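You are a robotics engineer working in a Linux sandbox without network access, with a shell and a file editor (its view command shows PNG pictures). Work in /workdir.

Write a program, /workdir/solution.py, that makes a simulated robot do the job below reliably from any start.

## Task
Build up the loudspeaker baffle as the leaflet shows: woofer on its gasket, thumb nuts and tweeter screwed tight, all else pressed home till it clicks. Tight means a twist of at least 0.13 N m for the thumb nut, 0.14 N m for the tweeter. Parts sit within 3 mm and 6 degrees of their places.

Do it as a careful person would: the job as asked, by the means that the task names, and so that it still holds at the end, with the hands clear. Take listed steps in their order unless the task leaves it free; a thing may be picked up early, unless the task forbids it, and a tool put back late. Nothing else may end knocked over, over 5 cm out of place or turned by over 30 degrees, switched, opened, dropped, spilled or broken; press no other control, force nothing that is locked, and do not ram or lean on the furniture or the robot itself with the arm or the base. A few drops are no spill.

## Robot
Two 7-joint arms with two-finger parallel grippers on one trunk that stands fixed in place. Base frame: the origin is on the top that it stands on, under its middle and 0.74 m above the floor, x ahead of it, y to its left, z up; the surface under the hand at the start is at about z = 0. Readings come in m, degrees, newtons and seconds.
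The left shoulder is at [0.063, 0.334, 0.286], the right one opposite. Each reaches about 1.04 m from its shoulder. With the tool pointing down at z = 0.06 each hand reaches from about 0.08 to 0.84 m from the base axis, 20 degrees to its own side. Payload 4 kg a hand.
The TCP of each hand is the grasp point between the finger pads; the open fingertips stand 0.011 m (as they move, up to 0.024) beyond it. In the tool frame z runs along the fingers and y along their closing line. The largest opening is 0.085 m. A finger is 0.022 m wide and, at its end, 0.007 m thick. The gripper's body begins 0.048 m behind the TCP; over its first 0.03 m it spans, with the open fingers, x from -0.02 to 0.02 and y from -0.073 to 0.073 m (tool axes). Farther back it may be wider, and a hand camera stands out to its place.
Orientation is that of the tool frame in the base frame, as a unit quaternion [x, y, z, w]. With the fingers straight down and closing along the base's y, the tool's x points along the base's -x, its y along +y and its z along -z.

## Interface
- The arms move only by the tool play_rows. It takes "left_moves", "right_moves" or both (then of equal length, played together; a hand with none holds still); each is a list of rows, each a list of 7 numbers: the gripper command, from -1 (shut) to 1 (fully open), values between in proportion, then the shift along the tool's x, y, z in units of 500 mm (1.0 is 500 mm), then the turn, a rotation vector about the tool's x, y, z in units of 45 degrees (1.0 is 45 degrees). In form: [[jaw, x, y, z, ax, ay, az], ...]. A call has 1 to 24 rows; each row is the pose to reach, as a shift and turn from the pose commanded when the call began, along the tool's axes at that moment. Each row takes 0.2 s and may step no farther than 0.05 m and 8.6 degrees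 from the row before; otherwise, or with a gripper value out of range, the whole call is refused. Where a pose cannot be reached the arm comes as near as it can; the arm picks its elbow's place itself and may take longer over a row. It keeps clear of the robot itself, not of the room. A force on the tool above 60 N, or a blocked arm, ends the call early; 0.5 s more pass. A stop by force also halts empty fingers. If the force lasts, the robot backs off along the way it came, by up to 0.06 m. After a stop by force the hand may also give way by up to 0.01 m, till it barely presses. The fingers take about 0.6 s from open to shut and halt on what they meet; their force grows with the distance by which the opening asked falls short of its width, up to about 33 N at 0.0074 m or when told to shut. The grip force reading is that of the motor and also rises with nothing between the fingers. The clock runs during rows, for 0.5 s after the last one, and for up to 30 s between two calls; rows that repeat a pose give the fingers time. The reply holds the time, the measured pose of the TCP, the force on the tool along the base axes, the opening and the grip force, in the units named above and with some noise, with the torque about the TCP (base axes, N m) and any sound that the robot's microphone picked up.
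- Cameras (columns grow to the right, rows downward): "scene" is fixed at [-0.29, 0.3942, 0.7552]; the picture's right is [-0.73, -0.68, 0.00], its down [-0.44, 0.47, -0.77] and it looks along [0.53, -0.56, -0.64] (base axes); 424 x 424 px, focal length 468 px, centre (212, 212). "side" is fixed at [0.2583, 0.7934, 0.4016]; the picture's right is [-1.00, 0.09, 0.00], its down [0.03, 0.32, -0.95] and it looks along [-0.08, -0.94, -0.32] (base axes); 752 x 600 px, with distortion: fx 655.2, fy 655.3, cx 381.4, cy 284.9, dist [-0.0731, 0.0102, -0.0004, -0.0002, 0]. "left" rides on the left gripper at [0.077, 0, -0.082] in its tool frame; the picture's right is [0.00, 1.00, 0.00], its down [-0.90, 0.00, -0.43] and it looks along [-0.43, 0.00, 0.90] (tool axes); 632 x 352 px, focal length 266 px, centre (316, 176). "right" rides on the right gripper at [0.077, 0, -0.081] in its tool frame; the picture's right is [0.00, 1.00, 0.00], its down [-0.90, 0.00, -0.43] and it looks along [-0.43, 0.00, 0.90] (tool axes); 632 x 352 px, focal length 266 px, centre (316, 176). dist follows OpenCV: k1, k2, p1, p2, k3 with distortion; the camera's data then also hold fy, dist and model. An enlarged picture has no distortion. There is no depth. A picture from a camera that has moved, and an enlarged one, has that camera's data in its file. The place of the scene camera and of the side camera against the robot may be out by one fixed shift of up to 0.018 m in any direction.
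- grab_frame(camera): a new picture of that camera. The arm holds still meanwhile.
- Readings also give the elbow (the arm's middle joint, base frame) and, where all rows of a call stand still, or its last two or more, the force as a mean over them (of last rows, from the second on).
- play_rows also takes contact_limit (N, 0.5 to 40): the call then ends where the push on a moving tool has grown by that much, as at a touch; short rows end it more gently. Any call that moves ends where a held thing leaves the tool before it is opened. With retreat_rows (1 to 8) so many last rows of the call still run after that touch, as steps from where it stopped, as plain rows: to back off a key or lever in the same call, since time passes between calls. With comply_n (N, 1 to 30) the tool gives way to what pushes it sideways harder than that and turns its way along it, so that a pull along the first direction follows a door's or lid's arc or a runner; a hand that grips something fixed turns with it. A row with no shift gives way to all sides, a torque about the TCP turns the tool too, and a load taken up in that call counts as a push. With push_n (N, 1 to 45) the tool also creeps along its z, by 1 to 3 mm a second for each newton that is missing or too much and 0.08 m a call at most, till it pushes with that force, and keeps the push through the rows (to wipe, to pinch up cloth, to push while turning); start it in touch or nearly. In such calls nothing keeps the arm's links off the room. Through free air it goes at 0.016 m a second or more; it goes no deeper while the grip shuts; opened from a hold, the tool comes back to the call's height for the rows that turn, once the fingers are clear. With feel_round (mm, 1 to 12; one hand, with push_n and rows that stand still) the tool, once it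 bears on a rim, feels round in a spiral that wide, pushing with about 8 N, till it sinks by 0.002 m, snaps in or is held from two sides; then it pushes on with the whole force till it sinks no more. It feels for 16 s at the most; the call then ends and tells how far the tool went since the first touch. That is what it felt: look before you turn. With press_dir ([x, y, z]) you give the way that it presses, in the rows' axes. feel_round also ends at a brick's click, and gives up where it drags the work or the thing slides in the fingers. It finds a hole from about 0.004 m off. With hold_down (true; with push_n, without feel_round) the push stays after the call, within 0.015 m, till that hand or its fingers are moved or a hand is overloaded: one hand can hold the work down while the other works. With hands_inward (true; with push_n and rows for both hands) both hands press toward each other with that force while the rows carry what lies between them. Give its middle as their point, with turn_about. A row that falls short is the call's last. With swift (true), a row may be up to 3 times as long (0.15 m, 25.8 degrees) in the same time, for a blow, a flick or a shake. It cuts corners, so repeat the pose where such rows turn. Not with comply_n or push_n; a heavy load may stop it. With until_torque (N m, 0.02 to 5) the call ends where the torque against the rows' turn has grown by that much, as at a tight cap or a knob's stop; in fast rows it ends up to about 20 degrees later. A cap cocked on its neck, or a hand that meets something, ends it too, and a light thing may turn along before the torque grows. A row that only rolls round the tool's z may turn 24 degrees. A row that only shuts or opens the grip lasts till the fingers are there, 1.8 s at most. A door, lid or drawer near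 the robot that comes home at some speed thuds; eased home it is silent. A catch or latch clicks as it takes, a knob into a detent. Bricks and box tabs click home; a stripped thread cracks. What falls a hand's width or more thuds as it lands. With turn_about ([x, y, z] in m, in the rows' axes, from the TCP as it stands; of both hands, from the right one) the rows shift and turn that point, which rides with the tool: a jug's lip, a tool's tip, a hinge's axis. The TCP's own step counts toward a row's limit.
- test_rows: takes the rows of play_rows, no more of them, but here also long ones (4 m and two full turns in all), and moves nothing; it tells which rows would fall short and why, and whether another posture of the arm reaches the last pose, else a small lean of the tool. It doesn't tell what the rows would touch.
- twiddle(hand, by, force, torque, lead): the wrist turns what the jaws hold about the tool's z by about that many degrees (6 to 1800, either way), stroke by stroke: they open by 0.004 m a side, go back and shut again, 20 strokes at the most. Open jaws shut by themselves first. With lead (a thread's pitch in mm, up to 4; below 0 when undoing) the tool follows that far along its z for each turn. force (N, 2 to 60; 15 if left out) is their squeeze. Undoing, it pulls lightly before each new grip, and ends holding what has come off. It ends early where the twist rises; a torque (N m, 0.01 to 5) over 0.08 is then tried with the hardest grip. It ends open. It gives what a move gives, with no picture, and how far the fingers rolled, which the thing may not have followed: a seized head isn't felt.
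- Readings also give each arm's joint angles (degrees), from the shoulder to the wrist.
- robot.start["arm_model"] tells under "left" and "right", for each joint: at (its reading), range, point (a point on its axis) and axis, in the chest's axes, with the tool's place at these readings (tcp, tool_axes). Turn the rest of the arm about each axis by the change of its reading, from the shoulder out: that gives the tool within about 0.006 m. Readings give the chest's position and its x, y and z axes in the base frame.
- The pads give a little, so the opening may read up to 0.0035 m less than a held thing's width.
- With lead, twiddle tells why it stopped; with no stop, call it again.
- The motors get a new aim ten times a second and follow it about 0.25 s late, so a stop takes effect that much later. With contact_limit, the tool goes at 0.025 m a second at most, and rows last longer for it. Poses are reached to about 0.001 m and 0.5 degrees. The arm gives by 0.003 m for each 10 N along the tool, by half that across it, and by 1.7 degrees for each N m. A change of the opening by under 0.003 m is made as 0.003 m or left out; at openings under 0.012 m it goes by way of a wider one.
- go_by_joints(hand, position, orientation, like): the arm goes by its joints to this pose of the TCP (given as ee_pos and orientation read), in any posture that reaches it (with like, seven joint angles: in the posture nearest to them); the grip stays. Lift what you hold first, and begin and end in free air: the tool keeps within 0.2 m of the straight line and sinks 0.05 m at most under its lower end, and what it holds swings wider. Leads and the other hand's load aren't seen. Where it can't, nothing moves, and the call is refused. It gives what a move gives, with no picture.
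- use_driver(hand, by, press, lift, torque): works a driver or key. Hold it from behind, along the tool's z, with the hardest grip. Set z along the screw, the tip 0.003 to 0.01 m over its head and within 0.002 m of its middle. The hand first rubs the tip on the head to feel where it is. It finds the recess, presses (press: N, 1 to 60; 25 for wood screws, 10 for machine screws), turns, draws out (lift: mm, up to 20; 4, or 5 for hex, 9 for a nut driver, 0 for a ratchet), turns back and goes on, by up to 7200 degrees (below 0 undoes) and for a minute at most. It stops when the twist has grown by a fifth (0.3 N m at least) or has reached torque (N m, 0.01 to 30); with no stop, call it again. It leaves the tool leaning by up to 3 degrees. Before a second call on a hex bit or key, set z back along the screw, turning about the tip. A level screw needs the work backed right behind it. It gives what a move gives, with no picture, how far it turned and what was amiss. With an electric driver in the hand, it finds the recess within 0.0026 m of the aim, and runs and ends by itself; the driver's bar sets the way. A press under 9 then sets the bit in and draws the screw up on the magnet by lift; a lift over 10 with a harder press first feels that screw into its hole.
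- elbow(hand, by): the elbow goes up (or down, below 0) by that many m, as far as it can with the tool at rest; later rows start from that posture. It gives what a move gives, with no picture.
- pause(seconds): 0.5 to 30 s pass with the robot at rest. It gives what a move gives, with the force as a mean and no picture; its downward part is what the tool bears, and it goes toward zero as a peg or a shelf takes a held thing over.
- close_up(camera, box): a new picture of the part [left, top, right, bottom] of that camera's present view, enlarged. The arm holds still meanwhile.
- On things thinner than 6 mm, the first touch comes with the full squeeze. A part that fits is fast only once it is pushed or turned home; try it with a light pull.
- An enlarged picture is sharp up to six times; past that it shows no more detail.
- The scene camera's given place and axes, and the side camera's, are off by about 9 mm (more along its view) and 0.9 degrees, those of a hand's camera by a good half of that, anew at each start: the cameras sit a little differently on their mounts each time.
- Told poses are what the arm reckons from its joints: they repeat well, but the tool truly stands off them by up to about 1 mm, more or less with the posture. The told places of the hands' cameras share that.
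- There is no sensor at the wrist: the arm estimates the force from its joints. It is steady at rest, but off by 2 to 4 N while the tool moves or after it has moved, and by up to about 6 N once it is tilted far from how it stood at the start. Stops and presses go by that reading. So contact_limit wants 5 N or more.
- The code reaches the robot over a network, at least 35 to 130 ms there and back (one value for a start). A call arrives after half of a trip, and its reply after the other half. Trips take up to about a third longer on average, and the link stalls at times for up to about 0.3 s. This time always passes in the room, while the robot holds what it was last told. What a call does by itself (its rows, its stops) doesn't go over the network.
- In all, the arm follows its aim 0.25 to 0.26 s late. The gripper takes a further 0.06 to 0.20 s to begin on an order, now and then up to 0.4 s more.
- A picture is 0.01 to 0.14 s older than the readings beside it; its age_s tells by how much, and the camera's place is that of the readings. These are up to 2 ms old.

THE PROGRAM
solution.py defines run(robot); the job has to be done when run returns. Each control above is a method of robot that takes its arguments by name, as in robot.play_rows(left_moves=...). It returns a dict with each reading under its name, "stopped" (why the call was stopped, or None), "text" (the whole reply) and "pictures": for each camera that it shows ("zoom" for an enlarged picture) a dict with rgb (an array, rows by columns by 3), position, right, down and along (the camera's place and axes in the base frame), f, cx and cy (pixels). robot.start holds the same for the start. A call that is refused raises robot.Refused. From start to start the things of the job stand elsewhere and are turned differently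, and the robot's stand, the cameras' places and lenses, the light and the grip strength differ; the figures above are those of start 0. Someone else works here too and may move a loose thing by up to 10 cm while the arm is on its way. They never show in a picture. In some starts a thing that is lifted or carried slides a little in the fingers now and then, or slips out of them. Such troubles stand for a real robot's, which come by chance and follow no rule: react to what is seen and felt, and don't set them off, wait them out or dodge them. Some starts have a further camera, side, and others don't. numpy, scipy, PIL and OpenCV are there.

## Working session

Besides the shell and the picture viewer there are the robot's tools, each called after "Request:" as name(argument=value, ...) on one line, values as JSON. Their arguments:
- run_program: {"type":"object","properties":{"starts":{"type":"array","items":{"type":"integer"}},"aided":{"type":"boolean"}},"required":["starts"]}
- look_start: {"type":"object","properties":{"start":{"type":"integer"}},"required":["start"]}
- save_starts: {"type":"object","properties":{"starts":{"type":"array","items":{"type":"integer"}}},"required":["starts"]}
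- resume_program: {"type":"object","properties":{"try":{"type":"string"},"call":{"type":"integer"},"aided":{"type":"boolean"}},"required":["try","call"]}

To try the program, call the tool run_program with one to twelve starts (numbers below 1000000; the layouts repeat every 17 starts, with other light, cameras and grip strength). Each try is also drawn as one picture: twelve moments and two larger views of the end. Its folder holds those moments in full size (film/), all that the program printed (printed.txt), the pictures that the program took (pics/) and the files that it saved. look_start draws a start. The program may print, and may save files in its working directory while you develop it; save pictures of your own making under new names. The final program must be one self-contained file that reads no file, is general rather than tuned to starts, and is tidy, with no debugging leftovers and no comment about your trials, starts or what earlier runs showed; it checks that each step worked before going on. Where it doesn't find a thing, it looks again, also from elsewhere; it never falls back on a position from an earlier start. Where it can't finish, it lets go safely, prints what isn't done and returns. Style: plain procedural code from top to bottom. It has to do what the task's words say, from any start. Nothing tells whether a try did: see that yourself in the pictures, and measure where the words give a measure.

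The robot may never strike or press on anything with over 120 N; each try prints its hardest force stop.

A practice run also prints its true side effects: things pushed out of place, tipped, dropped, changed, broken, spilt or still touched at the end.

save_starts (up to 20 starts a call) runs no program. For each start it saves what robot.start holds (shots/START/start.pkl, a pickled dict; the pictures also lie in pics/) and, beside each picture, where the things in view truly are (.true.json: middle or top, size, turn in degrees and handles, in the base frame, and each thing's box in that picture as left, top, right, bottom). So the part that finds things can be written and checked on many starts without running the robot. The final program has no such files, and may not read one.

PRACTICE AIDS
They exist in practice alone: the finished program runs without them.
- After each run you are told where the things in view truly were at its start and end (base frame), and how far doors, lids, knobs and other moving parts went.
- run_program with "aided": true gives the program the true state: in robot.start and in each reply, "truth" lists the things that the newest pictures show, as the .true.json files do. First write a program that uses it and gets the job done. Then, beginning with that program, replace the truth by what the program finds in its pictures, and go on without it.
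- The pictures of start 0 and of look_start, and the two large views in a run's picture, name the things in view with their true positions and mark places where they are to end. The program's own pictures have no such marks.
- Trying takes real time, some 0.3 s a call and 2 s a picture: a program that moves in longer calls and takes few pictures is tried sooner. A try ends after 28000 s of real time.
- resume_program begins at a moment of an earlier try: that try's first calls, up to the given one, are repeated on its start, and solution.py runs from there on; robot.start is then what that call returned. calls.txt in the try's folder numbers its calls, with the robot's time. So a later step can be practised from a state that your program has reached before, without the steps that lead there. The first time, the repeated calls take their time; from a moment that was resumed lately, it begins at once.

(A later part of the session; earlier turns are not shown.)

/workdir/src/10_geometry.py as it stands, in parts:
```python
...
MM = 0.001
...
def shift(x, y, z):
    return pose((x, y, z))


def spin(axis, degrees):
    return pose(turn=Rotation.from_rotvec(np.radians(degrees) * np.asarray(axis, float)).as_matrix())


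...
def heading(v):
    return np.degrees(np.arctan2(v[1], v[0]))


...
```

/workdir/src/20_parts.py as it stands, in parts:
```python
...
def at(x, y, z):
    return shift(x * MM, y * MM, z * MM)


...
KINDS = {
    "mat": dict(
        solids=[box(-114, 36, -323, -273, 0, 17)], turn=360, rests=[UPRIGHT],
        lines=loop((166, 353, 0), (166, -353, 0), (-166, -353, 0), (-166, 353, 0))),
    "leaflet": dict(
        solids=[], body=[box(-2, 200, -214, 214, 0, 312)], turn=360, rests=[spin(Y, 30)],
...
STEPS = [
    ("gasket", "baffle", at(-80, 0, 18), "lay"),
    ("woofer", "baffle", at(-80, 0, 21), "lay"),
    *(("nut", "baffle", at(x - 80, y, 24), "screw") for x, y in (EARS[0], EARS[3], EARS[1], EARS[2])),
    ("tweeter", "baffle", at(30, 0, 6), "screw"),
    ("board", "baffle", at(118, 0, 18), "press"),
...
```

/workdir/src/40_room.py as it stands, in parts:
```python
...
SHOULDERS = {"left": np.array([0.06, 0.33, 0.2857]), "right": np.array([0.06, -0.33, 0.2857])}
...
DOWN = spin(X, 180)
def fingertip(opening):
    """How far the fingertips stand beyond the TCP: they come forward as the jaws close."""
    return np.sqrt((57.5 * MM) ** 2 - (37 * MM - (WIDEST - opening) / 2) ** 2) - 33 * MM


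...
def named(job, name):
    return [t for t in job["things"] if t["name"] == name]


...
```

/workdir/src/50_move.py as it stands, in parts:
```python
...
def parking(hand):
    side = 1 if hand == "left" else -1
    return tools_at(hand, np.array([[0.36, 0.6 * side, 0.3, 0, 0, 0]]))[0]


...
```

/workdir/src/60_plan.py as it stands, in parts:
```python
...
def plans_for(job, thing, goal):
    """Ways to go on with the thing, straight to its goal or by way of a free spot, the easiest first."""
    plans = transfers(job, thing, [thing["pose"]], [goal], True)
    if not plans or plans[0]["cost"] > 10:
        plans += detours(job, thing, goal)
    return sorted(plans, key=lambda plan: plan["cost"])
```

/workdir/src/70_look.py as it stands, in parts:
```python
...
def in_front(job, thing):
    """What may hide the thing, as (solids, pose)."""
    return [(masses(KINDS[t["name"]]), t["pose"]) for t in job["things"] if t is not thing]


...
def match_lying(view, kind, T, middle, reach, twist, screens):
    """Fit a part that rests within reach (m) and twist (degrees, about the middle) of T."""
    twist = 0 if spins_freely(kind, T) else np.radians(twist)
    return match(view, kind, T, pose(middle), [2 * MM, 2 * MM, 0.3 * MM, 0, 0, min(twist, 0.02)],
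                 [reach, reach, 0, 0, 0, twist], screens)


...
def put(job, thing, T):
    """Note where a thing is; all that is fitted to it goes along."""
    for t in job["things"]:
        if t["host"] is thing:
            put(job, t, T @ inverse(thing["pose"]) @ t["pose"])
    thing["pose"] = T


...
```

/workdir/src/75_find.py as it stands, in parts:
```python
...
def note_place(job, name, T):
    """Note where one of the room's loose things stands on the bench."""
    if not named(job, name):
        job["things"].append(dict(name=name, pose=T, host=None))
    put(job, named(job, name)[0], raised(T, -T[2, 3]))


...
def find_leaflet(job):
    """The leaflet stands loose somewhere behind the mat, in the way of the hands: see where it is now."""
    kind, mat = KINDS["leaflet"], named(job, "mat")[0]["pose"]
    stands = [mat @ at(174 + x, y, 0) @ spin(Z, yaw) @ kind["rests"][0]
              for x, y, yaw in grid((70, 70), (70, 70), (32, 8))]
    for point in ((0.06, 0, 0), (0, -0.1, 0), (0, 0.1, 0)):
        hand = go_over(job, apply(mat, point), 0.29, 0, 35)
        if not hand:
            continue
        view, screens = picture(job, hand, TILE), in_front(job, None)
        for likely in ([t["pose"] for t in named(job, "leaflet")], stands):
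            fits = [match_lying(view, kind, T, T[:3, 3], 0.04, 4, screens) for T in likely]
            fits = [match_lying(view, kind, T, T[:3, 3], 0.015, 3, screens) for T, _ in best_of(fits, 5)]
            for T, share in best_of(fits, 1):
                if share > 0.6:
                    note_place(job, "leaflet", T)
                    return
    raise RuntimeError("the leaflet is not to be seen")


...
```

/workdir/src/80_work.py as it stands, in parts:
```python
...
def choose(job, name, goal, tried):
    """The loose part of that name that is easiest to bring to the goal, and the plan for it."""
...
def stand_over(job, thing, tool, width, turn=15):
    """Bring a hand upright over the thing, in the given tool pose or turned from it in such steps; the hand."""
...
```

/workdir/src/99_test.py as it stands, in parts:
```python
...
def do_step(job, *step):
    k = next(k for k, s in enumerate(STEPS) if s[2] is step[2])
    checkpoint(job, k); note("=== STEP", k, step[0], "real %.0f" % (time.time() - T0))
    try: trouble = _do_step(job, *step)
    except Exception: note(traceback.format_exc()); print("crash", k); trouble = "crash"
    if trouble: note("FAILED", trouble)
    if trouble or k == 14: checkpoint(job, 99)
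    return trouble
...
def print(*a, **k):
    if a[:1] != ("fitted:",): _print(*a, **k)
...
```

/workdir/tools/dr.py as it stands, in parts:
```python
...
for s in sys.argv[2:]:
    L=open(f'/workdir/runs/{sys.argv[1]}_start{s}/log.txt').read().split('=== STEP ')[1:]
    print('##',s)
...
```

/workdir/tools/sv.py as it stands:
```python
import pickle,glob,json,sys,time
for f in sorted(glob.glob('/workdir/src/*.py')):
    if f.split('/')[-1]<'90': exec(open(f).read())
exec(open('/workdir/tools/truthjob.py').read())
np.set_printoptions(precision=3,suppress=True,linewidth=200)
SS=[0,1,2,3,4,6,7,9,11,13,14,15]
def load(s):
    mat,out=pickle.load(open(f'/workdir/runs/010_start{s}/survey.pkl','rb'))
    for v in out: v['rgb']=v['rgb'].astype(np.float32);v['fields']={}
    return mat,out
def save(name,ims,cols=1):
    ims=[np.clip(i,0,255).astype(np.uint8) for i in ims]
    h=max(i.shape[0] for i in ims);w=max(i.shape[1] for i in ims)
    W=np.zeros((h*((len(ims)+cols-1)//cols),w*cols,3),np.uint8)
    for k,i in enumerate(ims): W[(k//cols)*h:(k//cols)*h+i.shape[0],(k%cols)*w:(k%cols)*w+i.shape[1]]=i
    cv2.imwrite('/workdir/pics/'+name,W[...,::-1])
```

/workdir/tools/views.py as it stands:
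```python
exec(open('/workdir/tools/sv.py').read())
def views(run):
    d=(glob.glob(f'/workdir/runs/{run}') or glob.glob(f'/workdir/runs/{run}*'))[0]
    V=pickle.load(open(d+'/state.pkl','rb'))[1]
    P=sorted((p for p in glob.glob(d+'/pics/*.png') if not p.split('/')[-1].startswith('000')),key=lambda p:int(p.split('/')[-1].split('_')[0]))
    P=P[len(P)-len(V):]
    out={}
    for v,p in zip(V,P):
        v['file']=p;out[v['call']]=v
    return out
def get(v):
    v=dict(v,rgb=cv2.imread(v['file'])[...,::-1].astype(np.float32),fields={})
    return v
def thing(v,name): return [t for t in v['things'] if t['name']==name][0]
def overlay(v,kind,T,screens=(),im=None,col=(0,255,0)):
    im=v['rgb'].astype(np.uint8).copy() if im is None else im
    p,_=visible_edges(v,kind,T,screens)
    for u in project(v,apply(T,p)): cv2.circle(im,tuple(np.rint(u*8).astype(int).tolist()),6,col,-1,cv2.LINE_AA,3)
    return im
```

View /workdir/pics/leaf026_0.png

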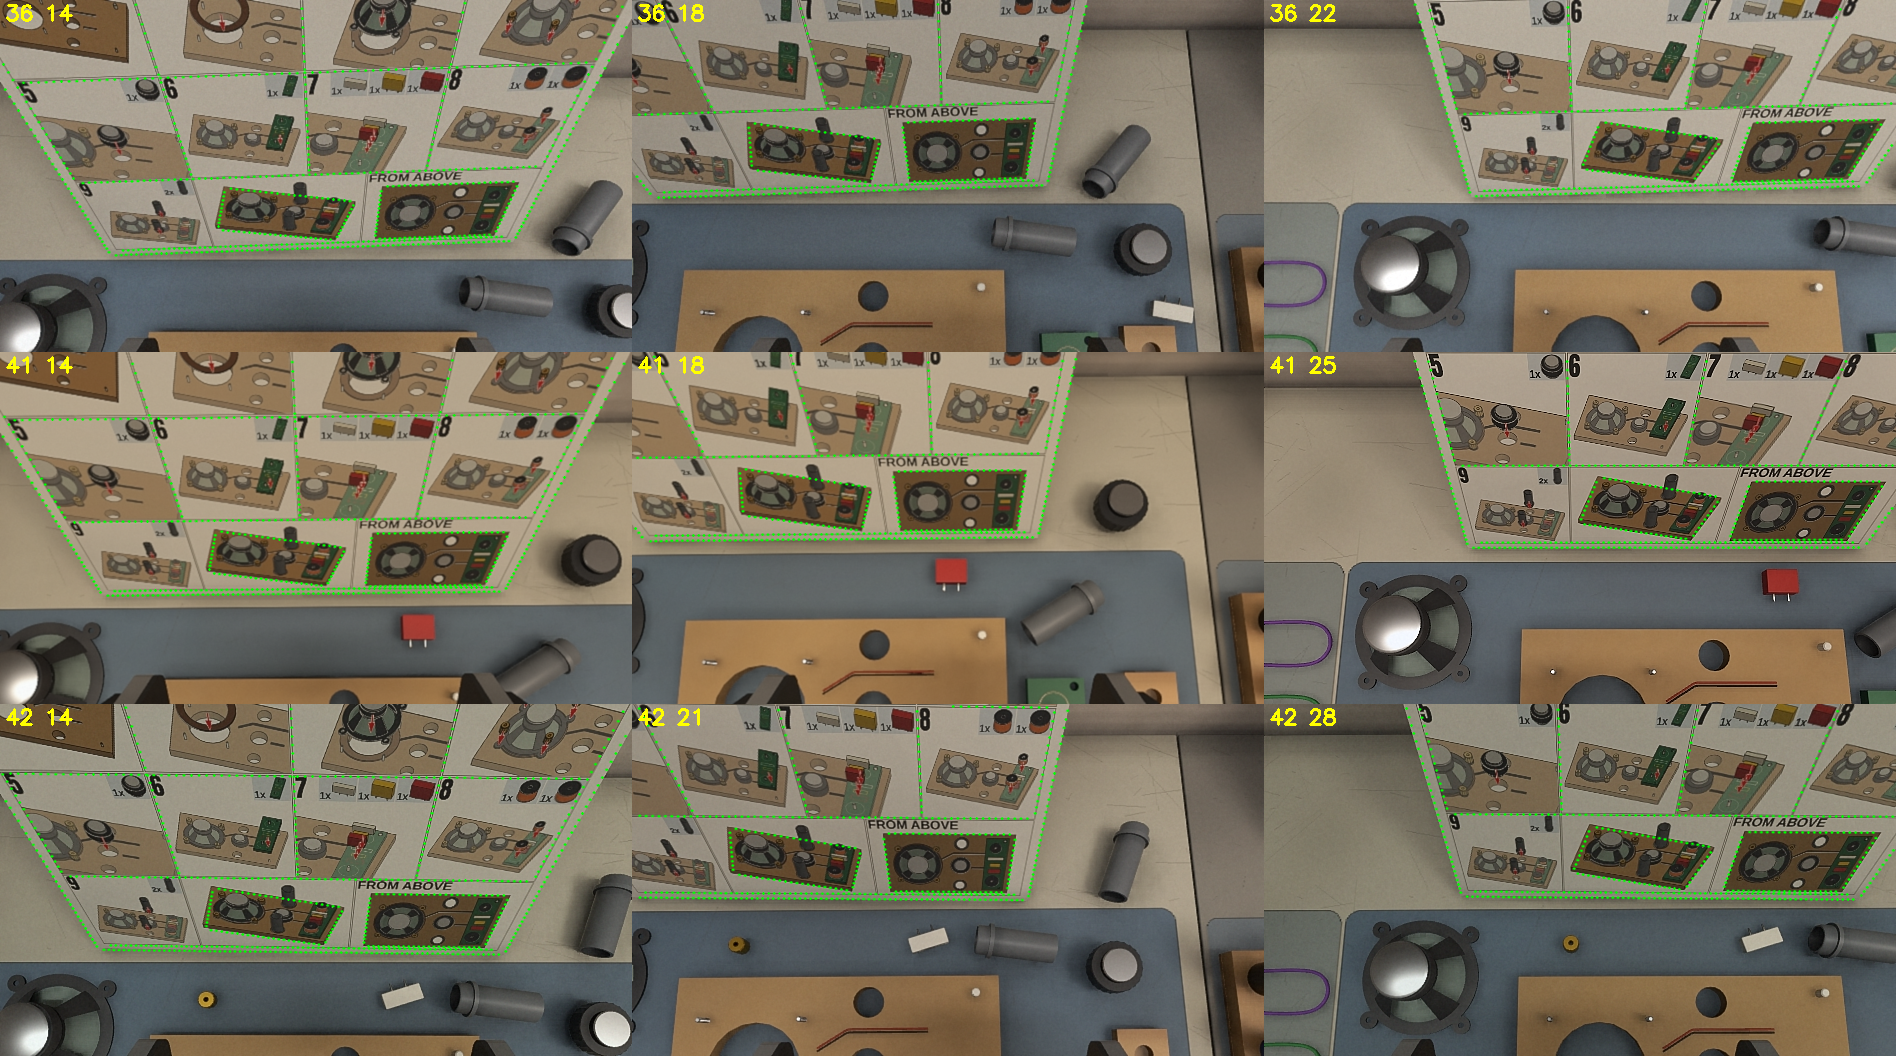

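```bash
cd /workdir && python - <<'E'
def sub(f,a,b):
    s=open(f).read(); assert s.count(a)==1,(f,a,s.count(a)); open(f,'w').write(s.replace(a,b))
sub('src/75_find.py','''        for likely in ([t["pose"] for t in named(job, "leaflet")], stands):''','''        for likely, sure in (([t["pose"] for t in named(job, "leaflet")], 0.78), (stands, 0.65)):''')
sub('src/75_find.py','''                if share > 0.6:
                    note_place(job, "leaflet", T)''','''                if share > sure:
                    note_place(job, "leaflet", T)''')
E
cat > tools/survey.py <<'E'
exec(open('/workdir/tools/sv.py').read())
g=globals(); g['reachable']=lambda *a:True; g['park']=lambda *a:None; g['park_both']=lambda *a:None
def travel(job,hand,goal,load=None): pass
def state(d,k,old=False):
    S,_=pickle.load(open(d+'/state.pkl','rb')); job=pickle.loads(S[k][1]); job['aim']={h:parking(h) for h in SHOULDERS}
    L=named(job,'leaflet')[0]; L['pose']=L['pose']@spin(Y,-33)@at(-1.5,0,0)@spin(Y,30)
    return job
def sim(job,k):
    name,host,place,how=STEPS[k]; host=named(job,host)[0]; goal=host['pose']@place; out=''
    try:
        for _ in range(3):
            thing,plan=choose(job,name,goal,[]); tl=lambda T: round(np.degrees(np.arccos(np.clip(-T[2, 2], -1, 1)))) * (1 if T[2, 0] > 0 else -1)
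            out+='%s%s %.0f(%d,%d) '%(plan['hand'][0],'F' if plan['final'] else 'D',plan['cost'],tl(plan['start']@plan['grip']),tl(plan['end']@plan['grip']))
            thing.update(pose=plan['end'],ground=np.eye(4))
            if plan['final']: break
        else: return out+'LOOP'
        kind=KINDS[name]; thing['host']=host
        if how=='screw': w=kind['holds'][0]['width']; stand_over(job,thing,thing['pose']@shift(0,0,kind['floor']+2*MM+fingertip(w))@DOWN,w)
        elif how!='lay': sp=kind.get('span',0); stand_over(job,thing,thing['pose']@shift(0,0,kind['top']+fingertip(sp))@DOWN,sp)
    except RuntimeError as e: out+='FAIL '+str(e)
    return out
E
cat > /tmp/t10.py <<'E'
exec(open('/workdir/tools/survey.py').read())
S,_=pickle.load(open('/workdir/runs/025_start36/state.pkl','rb'))
job=state('/workdir/runs/025_start36',99); V=views=None
exec(open('/workdir/tools/views.py').read().split('\n',1)[1])
V=views('025_start36/'); T=V[728]['exam'][4]
job['things'].append(dict(name='tube',pose=T,ground=V[728]['exam'][5],host=None,fallen=True))
L=named(job,'leaflet')[0]
L['pose'],sh=match_lying(get(V[687]),KINDS['leaflet'],L['pose'],L['pose'][:3,3],0.02,3,in_front(job,None)); print(sh,L['pose'][:3,3],heading(L['pose'][:3,1]))
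goal=named(job,'baffle')[0]['pose']@STEPS[14][2]
t0=time.time();P=plans_for(job,job['things'][-1],goal);print(len(P),time.time()-t0)
for p in P[:8]: print(round(p['cost'],1),p['hand'],p['final'],p['width'],p['taking'],(p['start']@p['grip'])[:3,2:].T.ravel(),(p['end']@p['grip'])[:3,2:].T.ravel())
print(sim(job,14))
E
python /tmp/t10.py
cat > /tmp/t11.py <<'E'
exec(open('/workdir/tools/survey.py').read())
import re
D=sorted(glob.glob('/workdir/runs/024_start*'))+['/workdir/runs/025_start%d'%s for s in (41,42,43,44,45)]
for d in D[int(sys.argv[1])::2]:
    txt=open(d+'/log.txt').read().split('=== STEP ')[1:]
    for k in range(8,15):
        job=state(d,k); old=' '.join('%s%s %.0f(%s,%s)'%(h,f[0].upper(),float(c),a,b) for h,f,c,a,b in re.findall(r'PLAN .*? ([lr]) (final|detour) (\S+) (\S+) (\S+)',txt[k]))
        if k==8: job=state(d,8); b=named(state(d,9),'baffle')[0]['pose']; put(job,named(job,'baffle')[0],b)
        new=sim(job,k)
        if new.strip()!=old: print(d[-11:],k,'|',old[:60],'|',new,flush=True)
E
time (timeout 560 python /tmp/t11.py 0 > /tmp/a0 & timeout 560 python /tmp/t11.py 1 > /tmp/a1; wait); cat /tmp/a0 /tmp/a1
```

```text
0.5663716814159292 [ 0.487 -0.371 -0.   ] 112.56619550586049
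0 7.206829309463501
FAIL no way to take the tube
024_start29 13 | lF 4(-48,45) | lF 4(-33,60) 
024_start29 14 | rD 6(3,3) rF 4(-33,60) rF 4(46,-45) | rD 7(3,3) rF 4(-33,60) 
024_start31 14 | rD 7(3,3) lF 4(-33,60) | rD 7(3,3) lF 3(-33,60) 
024_start35 9 | lD 16(45,45) lD 12(0,0) lF 5(-35,55) | lD 16(45,45) lF 5(-35,55) 
024_start35 14 | rD 10(19,12) lF 3(-33,60) | rD 10(-15,-3) lF 3(-33,60) 
024_start39 8 | rF 8(55,-35) | rF 7(55,-35) 
024_start39 9 | rD 14(-15,-15) rF 7(60,-30) | rD 15(-15,-15) rF 7(60,-30) 
024_start39 10 | rD 12(15,15) rF 7(60,-30) | rD 11(15,15) rF 7(60,-30) 
024_start39 11 | rF 4(-30,-30) | rF 5(-30,-30) 
024_start39 14 | rD 6(-3,-3) lF 3(-33,60) | rD 6(12,12) lF 3(-33,60) 
025_start41 8 | lF 12(55,-35) rD 12(-46,45) lF 4(-40,50) | lF 12(55,-35) 
025_start41 13 | rD 10(47,-45) rD 11(21,3) lF 3(-33,60) | rD 9(-33,60) lF -0(0,0) 
025_start43 8 | rD 14(-45,-45) lF 5(-40,50) | rD 15(-45,-45) lF 5(-40,50) 
025_start43 11 | lF 1(15,15) lF 1(0,0) | lF 1(15,15) 
025_start43 13 | lD 6(3,3) lF 3(-33,60) rF 4(48,-45) | lD 6(3,3) lF 3(-33,60) 
025_start45 14 | rF 5(-33,60) | rF 4(-33,60) 
024_start32 10 | lF 8(-30,60) lF 10(-30,60) lF 14(45,-45) lF 10(-30,60) lF 14 | lF 8(-30,60) 
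024_start34 12 | lF 0(0,0) | lF 1(0,0) 
024_start36 14 | rD 6(-3,-3) rD 9(-12,-12) rD 6(-3,-3) rD 9(-12,-12) rD 6(-3, | rD 6(-3,-3) lF 3(-33,60) 
024_start40 12 | lF 0(0,0) | lF 1(0,0) 
024_start40 14 | rF 6(33,-60) lF -0(0,0) | rF 6(33,-60) 
025_start42 9 | rD 10(0,0) rF 7(60,-30) | rD 11(15,15) rF 7(60,-30) 
025_start42 14 | rF 5(48,-45) rF 5(48,-45) | rF 5(48,-45) 
025_start44 14 | lF 6(33,-60) rD 10(32,-60) lF -0(0,0) | lF 6(33,-60) 
real	3m29.410s
user	6m27.825s
sys	0m1.551s
```

```bash
cd /workdir; ls; ls src; wc -l src/*.py; diff -r src src_bak_1835 | head -300
```

```text
pics
runs
shots
solution.py
src
src_bak_0320
src_bak_0540
src_bak_0720
src_bak_1545
src_bak_1715
src_bak_1835
start0
summ.txt
tools
10_geometry.py
20_parts.py
30_edges.py
40_room.py
50_move.py
60_plan.py
70_look.py
75_find.py
80_work.py
90_run.py
95_debug.py
96_drop.py
96_exp.py
96_map.py
96_torque.py
97_leaf.py
97_survey.py
98_pos.py
99_test.py
    87 src/10_geometry.py
   202 src/20_parts.py
   173 src/30_edges.py
   190 src/40_room.py
   190 src/50_move.py
   135 src/60_plan.py
   229 src/70_look.py
   335 src/75_find.py
   420 src/80_work.py
    42 src/90_run.py
    89 src/95_debug.py
    55 src/96_drop.py
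    57 src/96_exp.py
    41 src/96_map.py
    41 src/96_torque.py
    17 src/97_leaf.py
    23 src/97_survey.py
    19 src/98_pos.py
    43 src/99_test.py
  2388 total
diff -r src/20_parts.py src_bak_1835/20_parts.py
77,82c77,79
<         solids=[], body=[box(-2, 200, -214, 214, 0, 312)], turn=360, rests=[spin(Y, 30)],
<         lines=loop((0, 210, 7), (0, -210, 7), (0, -210, 304), (0, 210, 304))
<         + loop((0, -64, 17.5), (0, -186.3, 17.5), (0, -186.3, 85.6), (0, -64, 85.6))
<         + loop((0, 74.7, 90.3), (0, -41.3, 69), (0, -23.8, 18), (0, 92, 38.8))
<         + [line((0, 200, z), (0, -200, z)) for z in (14, 101.3, 188.4)]
<         + [line((0, y, 101), (0, y, 275)) for y in (-200.5, -100.5, 0, 100.5, 200.5)]),
---
>         solids=[], body=[box(-5, 200, -217, 217, -10, 335)], turn=360, rests=[spin(Y, 33)],
>         lines=loop((0, -57, 11), (0, -184, 11), (0, -184, 73), (0, -57, 73))
>         + loop((0, 210, 0), (0, -210, 0), (0, -210, 320), (0, 210, 320))),
131,132c128
<         holds=[hold(30, 2, 48, 76)], cant=16,
<         spares=[hold(30, 2, 18, 44, fenced=True), hold(80, 10, -12, 12, at(0, 0, 40) @ ON_SIDE)],
---
>         holds=[hold(30, 2, 48, 76)], spares=[hold(30, 2, 18, 44, fenced=True)], cant=16,
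diff -r src/60_plan.py src_bak_1835/60_plan.py
77c77
<             tilts = [np.degrees(np.arccos(np.clip(-(T @ grip)[:, 2, 2], -1, 1))) for T in (starts, ends)]
---
>             tilts = np.degrees(np.arccos(np.clip([-(T @ grip)[2, 2] for T in (starts[0], ends[0])], -1, 1)))
87,88c87
<                 cost += (tilts[0][:, None] ** 2 + tilts[1] ** 2) / 40 ** 2 - 2 * cover
<                 cost += 0 if extras is None else extras[target]
---
>                 cost += ((tilts / 40) ** 2).sum() - 2 * cover + (0 if extras is None else extras[target])
diff -r src/75_find.py src_bak_1835/75_find.py
96,99d95
< def best_of(fits, count):
<     return sorted(fits, key=lambda fit: -fit[1])[:count]
< 
< 
238,239c234,235
< def go_over(job, point, height, turn, lean=0):
<     """Bring a camera over a point of the bench, turned and leaning ahead by so many degrees; its hand, or None."""
---
> def go_over(job, point, height, turn):
>     """Bring a camera over a point of the bench; the hand that carries it, or None."""
241,242c237,238
<     tools = np.array([shift(point[0], point[1], height + up) @ spin(Y, -lean) @ spin(Z, turn + extra) @ at(20, 0, 0)
<                       for up in (0, 0.07) for extra in (0, 60, -60, 120, -120)]) @ DOWN
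---
>     tools = np.array([shift(point[0], point[1], height + up) @ spin(Z, turn + extra) @ shift(0.02, 0, 0) @ DOWN
>                       for up in (0, 0.07) for extra in (0, 60, -60, 120, -120)])
295c291
<     """The leaflet stands loose somewhere behind the mat, in the way of the hands: see where it is now."""
---
>     """The leaflet stands loose somewhere behind the mat, in the way of the hands."""
299,300c295,296
<     for point in ((0.06, 0, 0), (0, -0.1, 0), (0, 0.1, 0)):
<         hand = go_over(job, apply(mat, point), 0.29, 0, 35)
---
>     for point in ((0.17, -0.2, 0), (0.17, -0.05, 0), (0.12, 0.1, 0)):
>         hand = go_over(job, apply(mat, point), 0.33, 0)
304,310c300,304
<         for likely, sure in (([t["pose"] for t in named(job, "leaflet")], 0.78), (stands, 0.65)):
<             fits = [match_lying(view, kind, T, T[:3, 3], 0.04, 4, screens) for T in likely]
<             fits = [match_lying(view, kind, T, T[:3, 3], 0.015, 3, screens) for T, _ in best_of(fits, 5)]
<             for T, share in best_of(fits, 1):
<                 if share > sure:
<                     note_place(job, "leaflet", T)
<                     return
---
>         T, share = max((match_lying(view, kind, T, T[:3, 3], 0.04, 4, screens) for T in stands), key=lambda fit: fit[1])
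>         T, share = match_lying(view, kind, T, T[:3, 3], 0.015, 3, screens)
>         if share > 0.6:
>             note_place(job, "leaflet", T)
>             return
Only in src: 97_leaf.py
```

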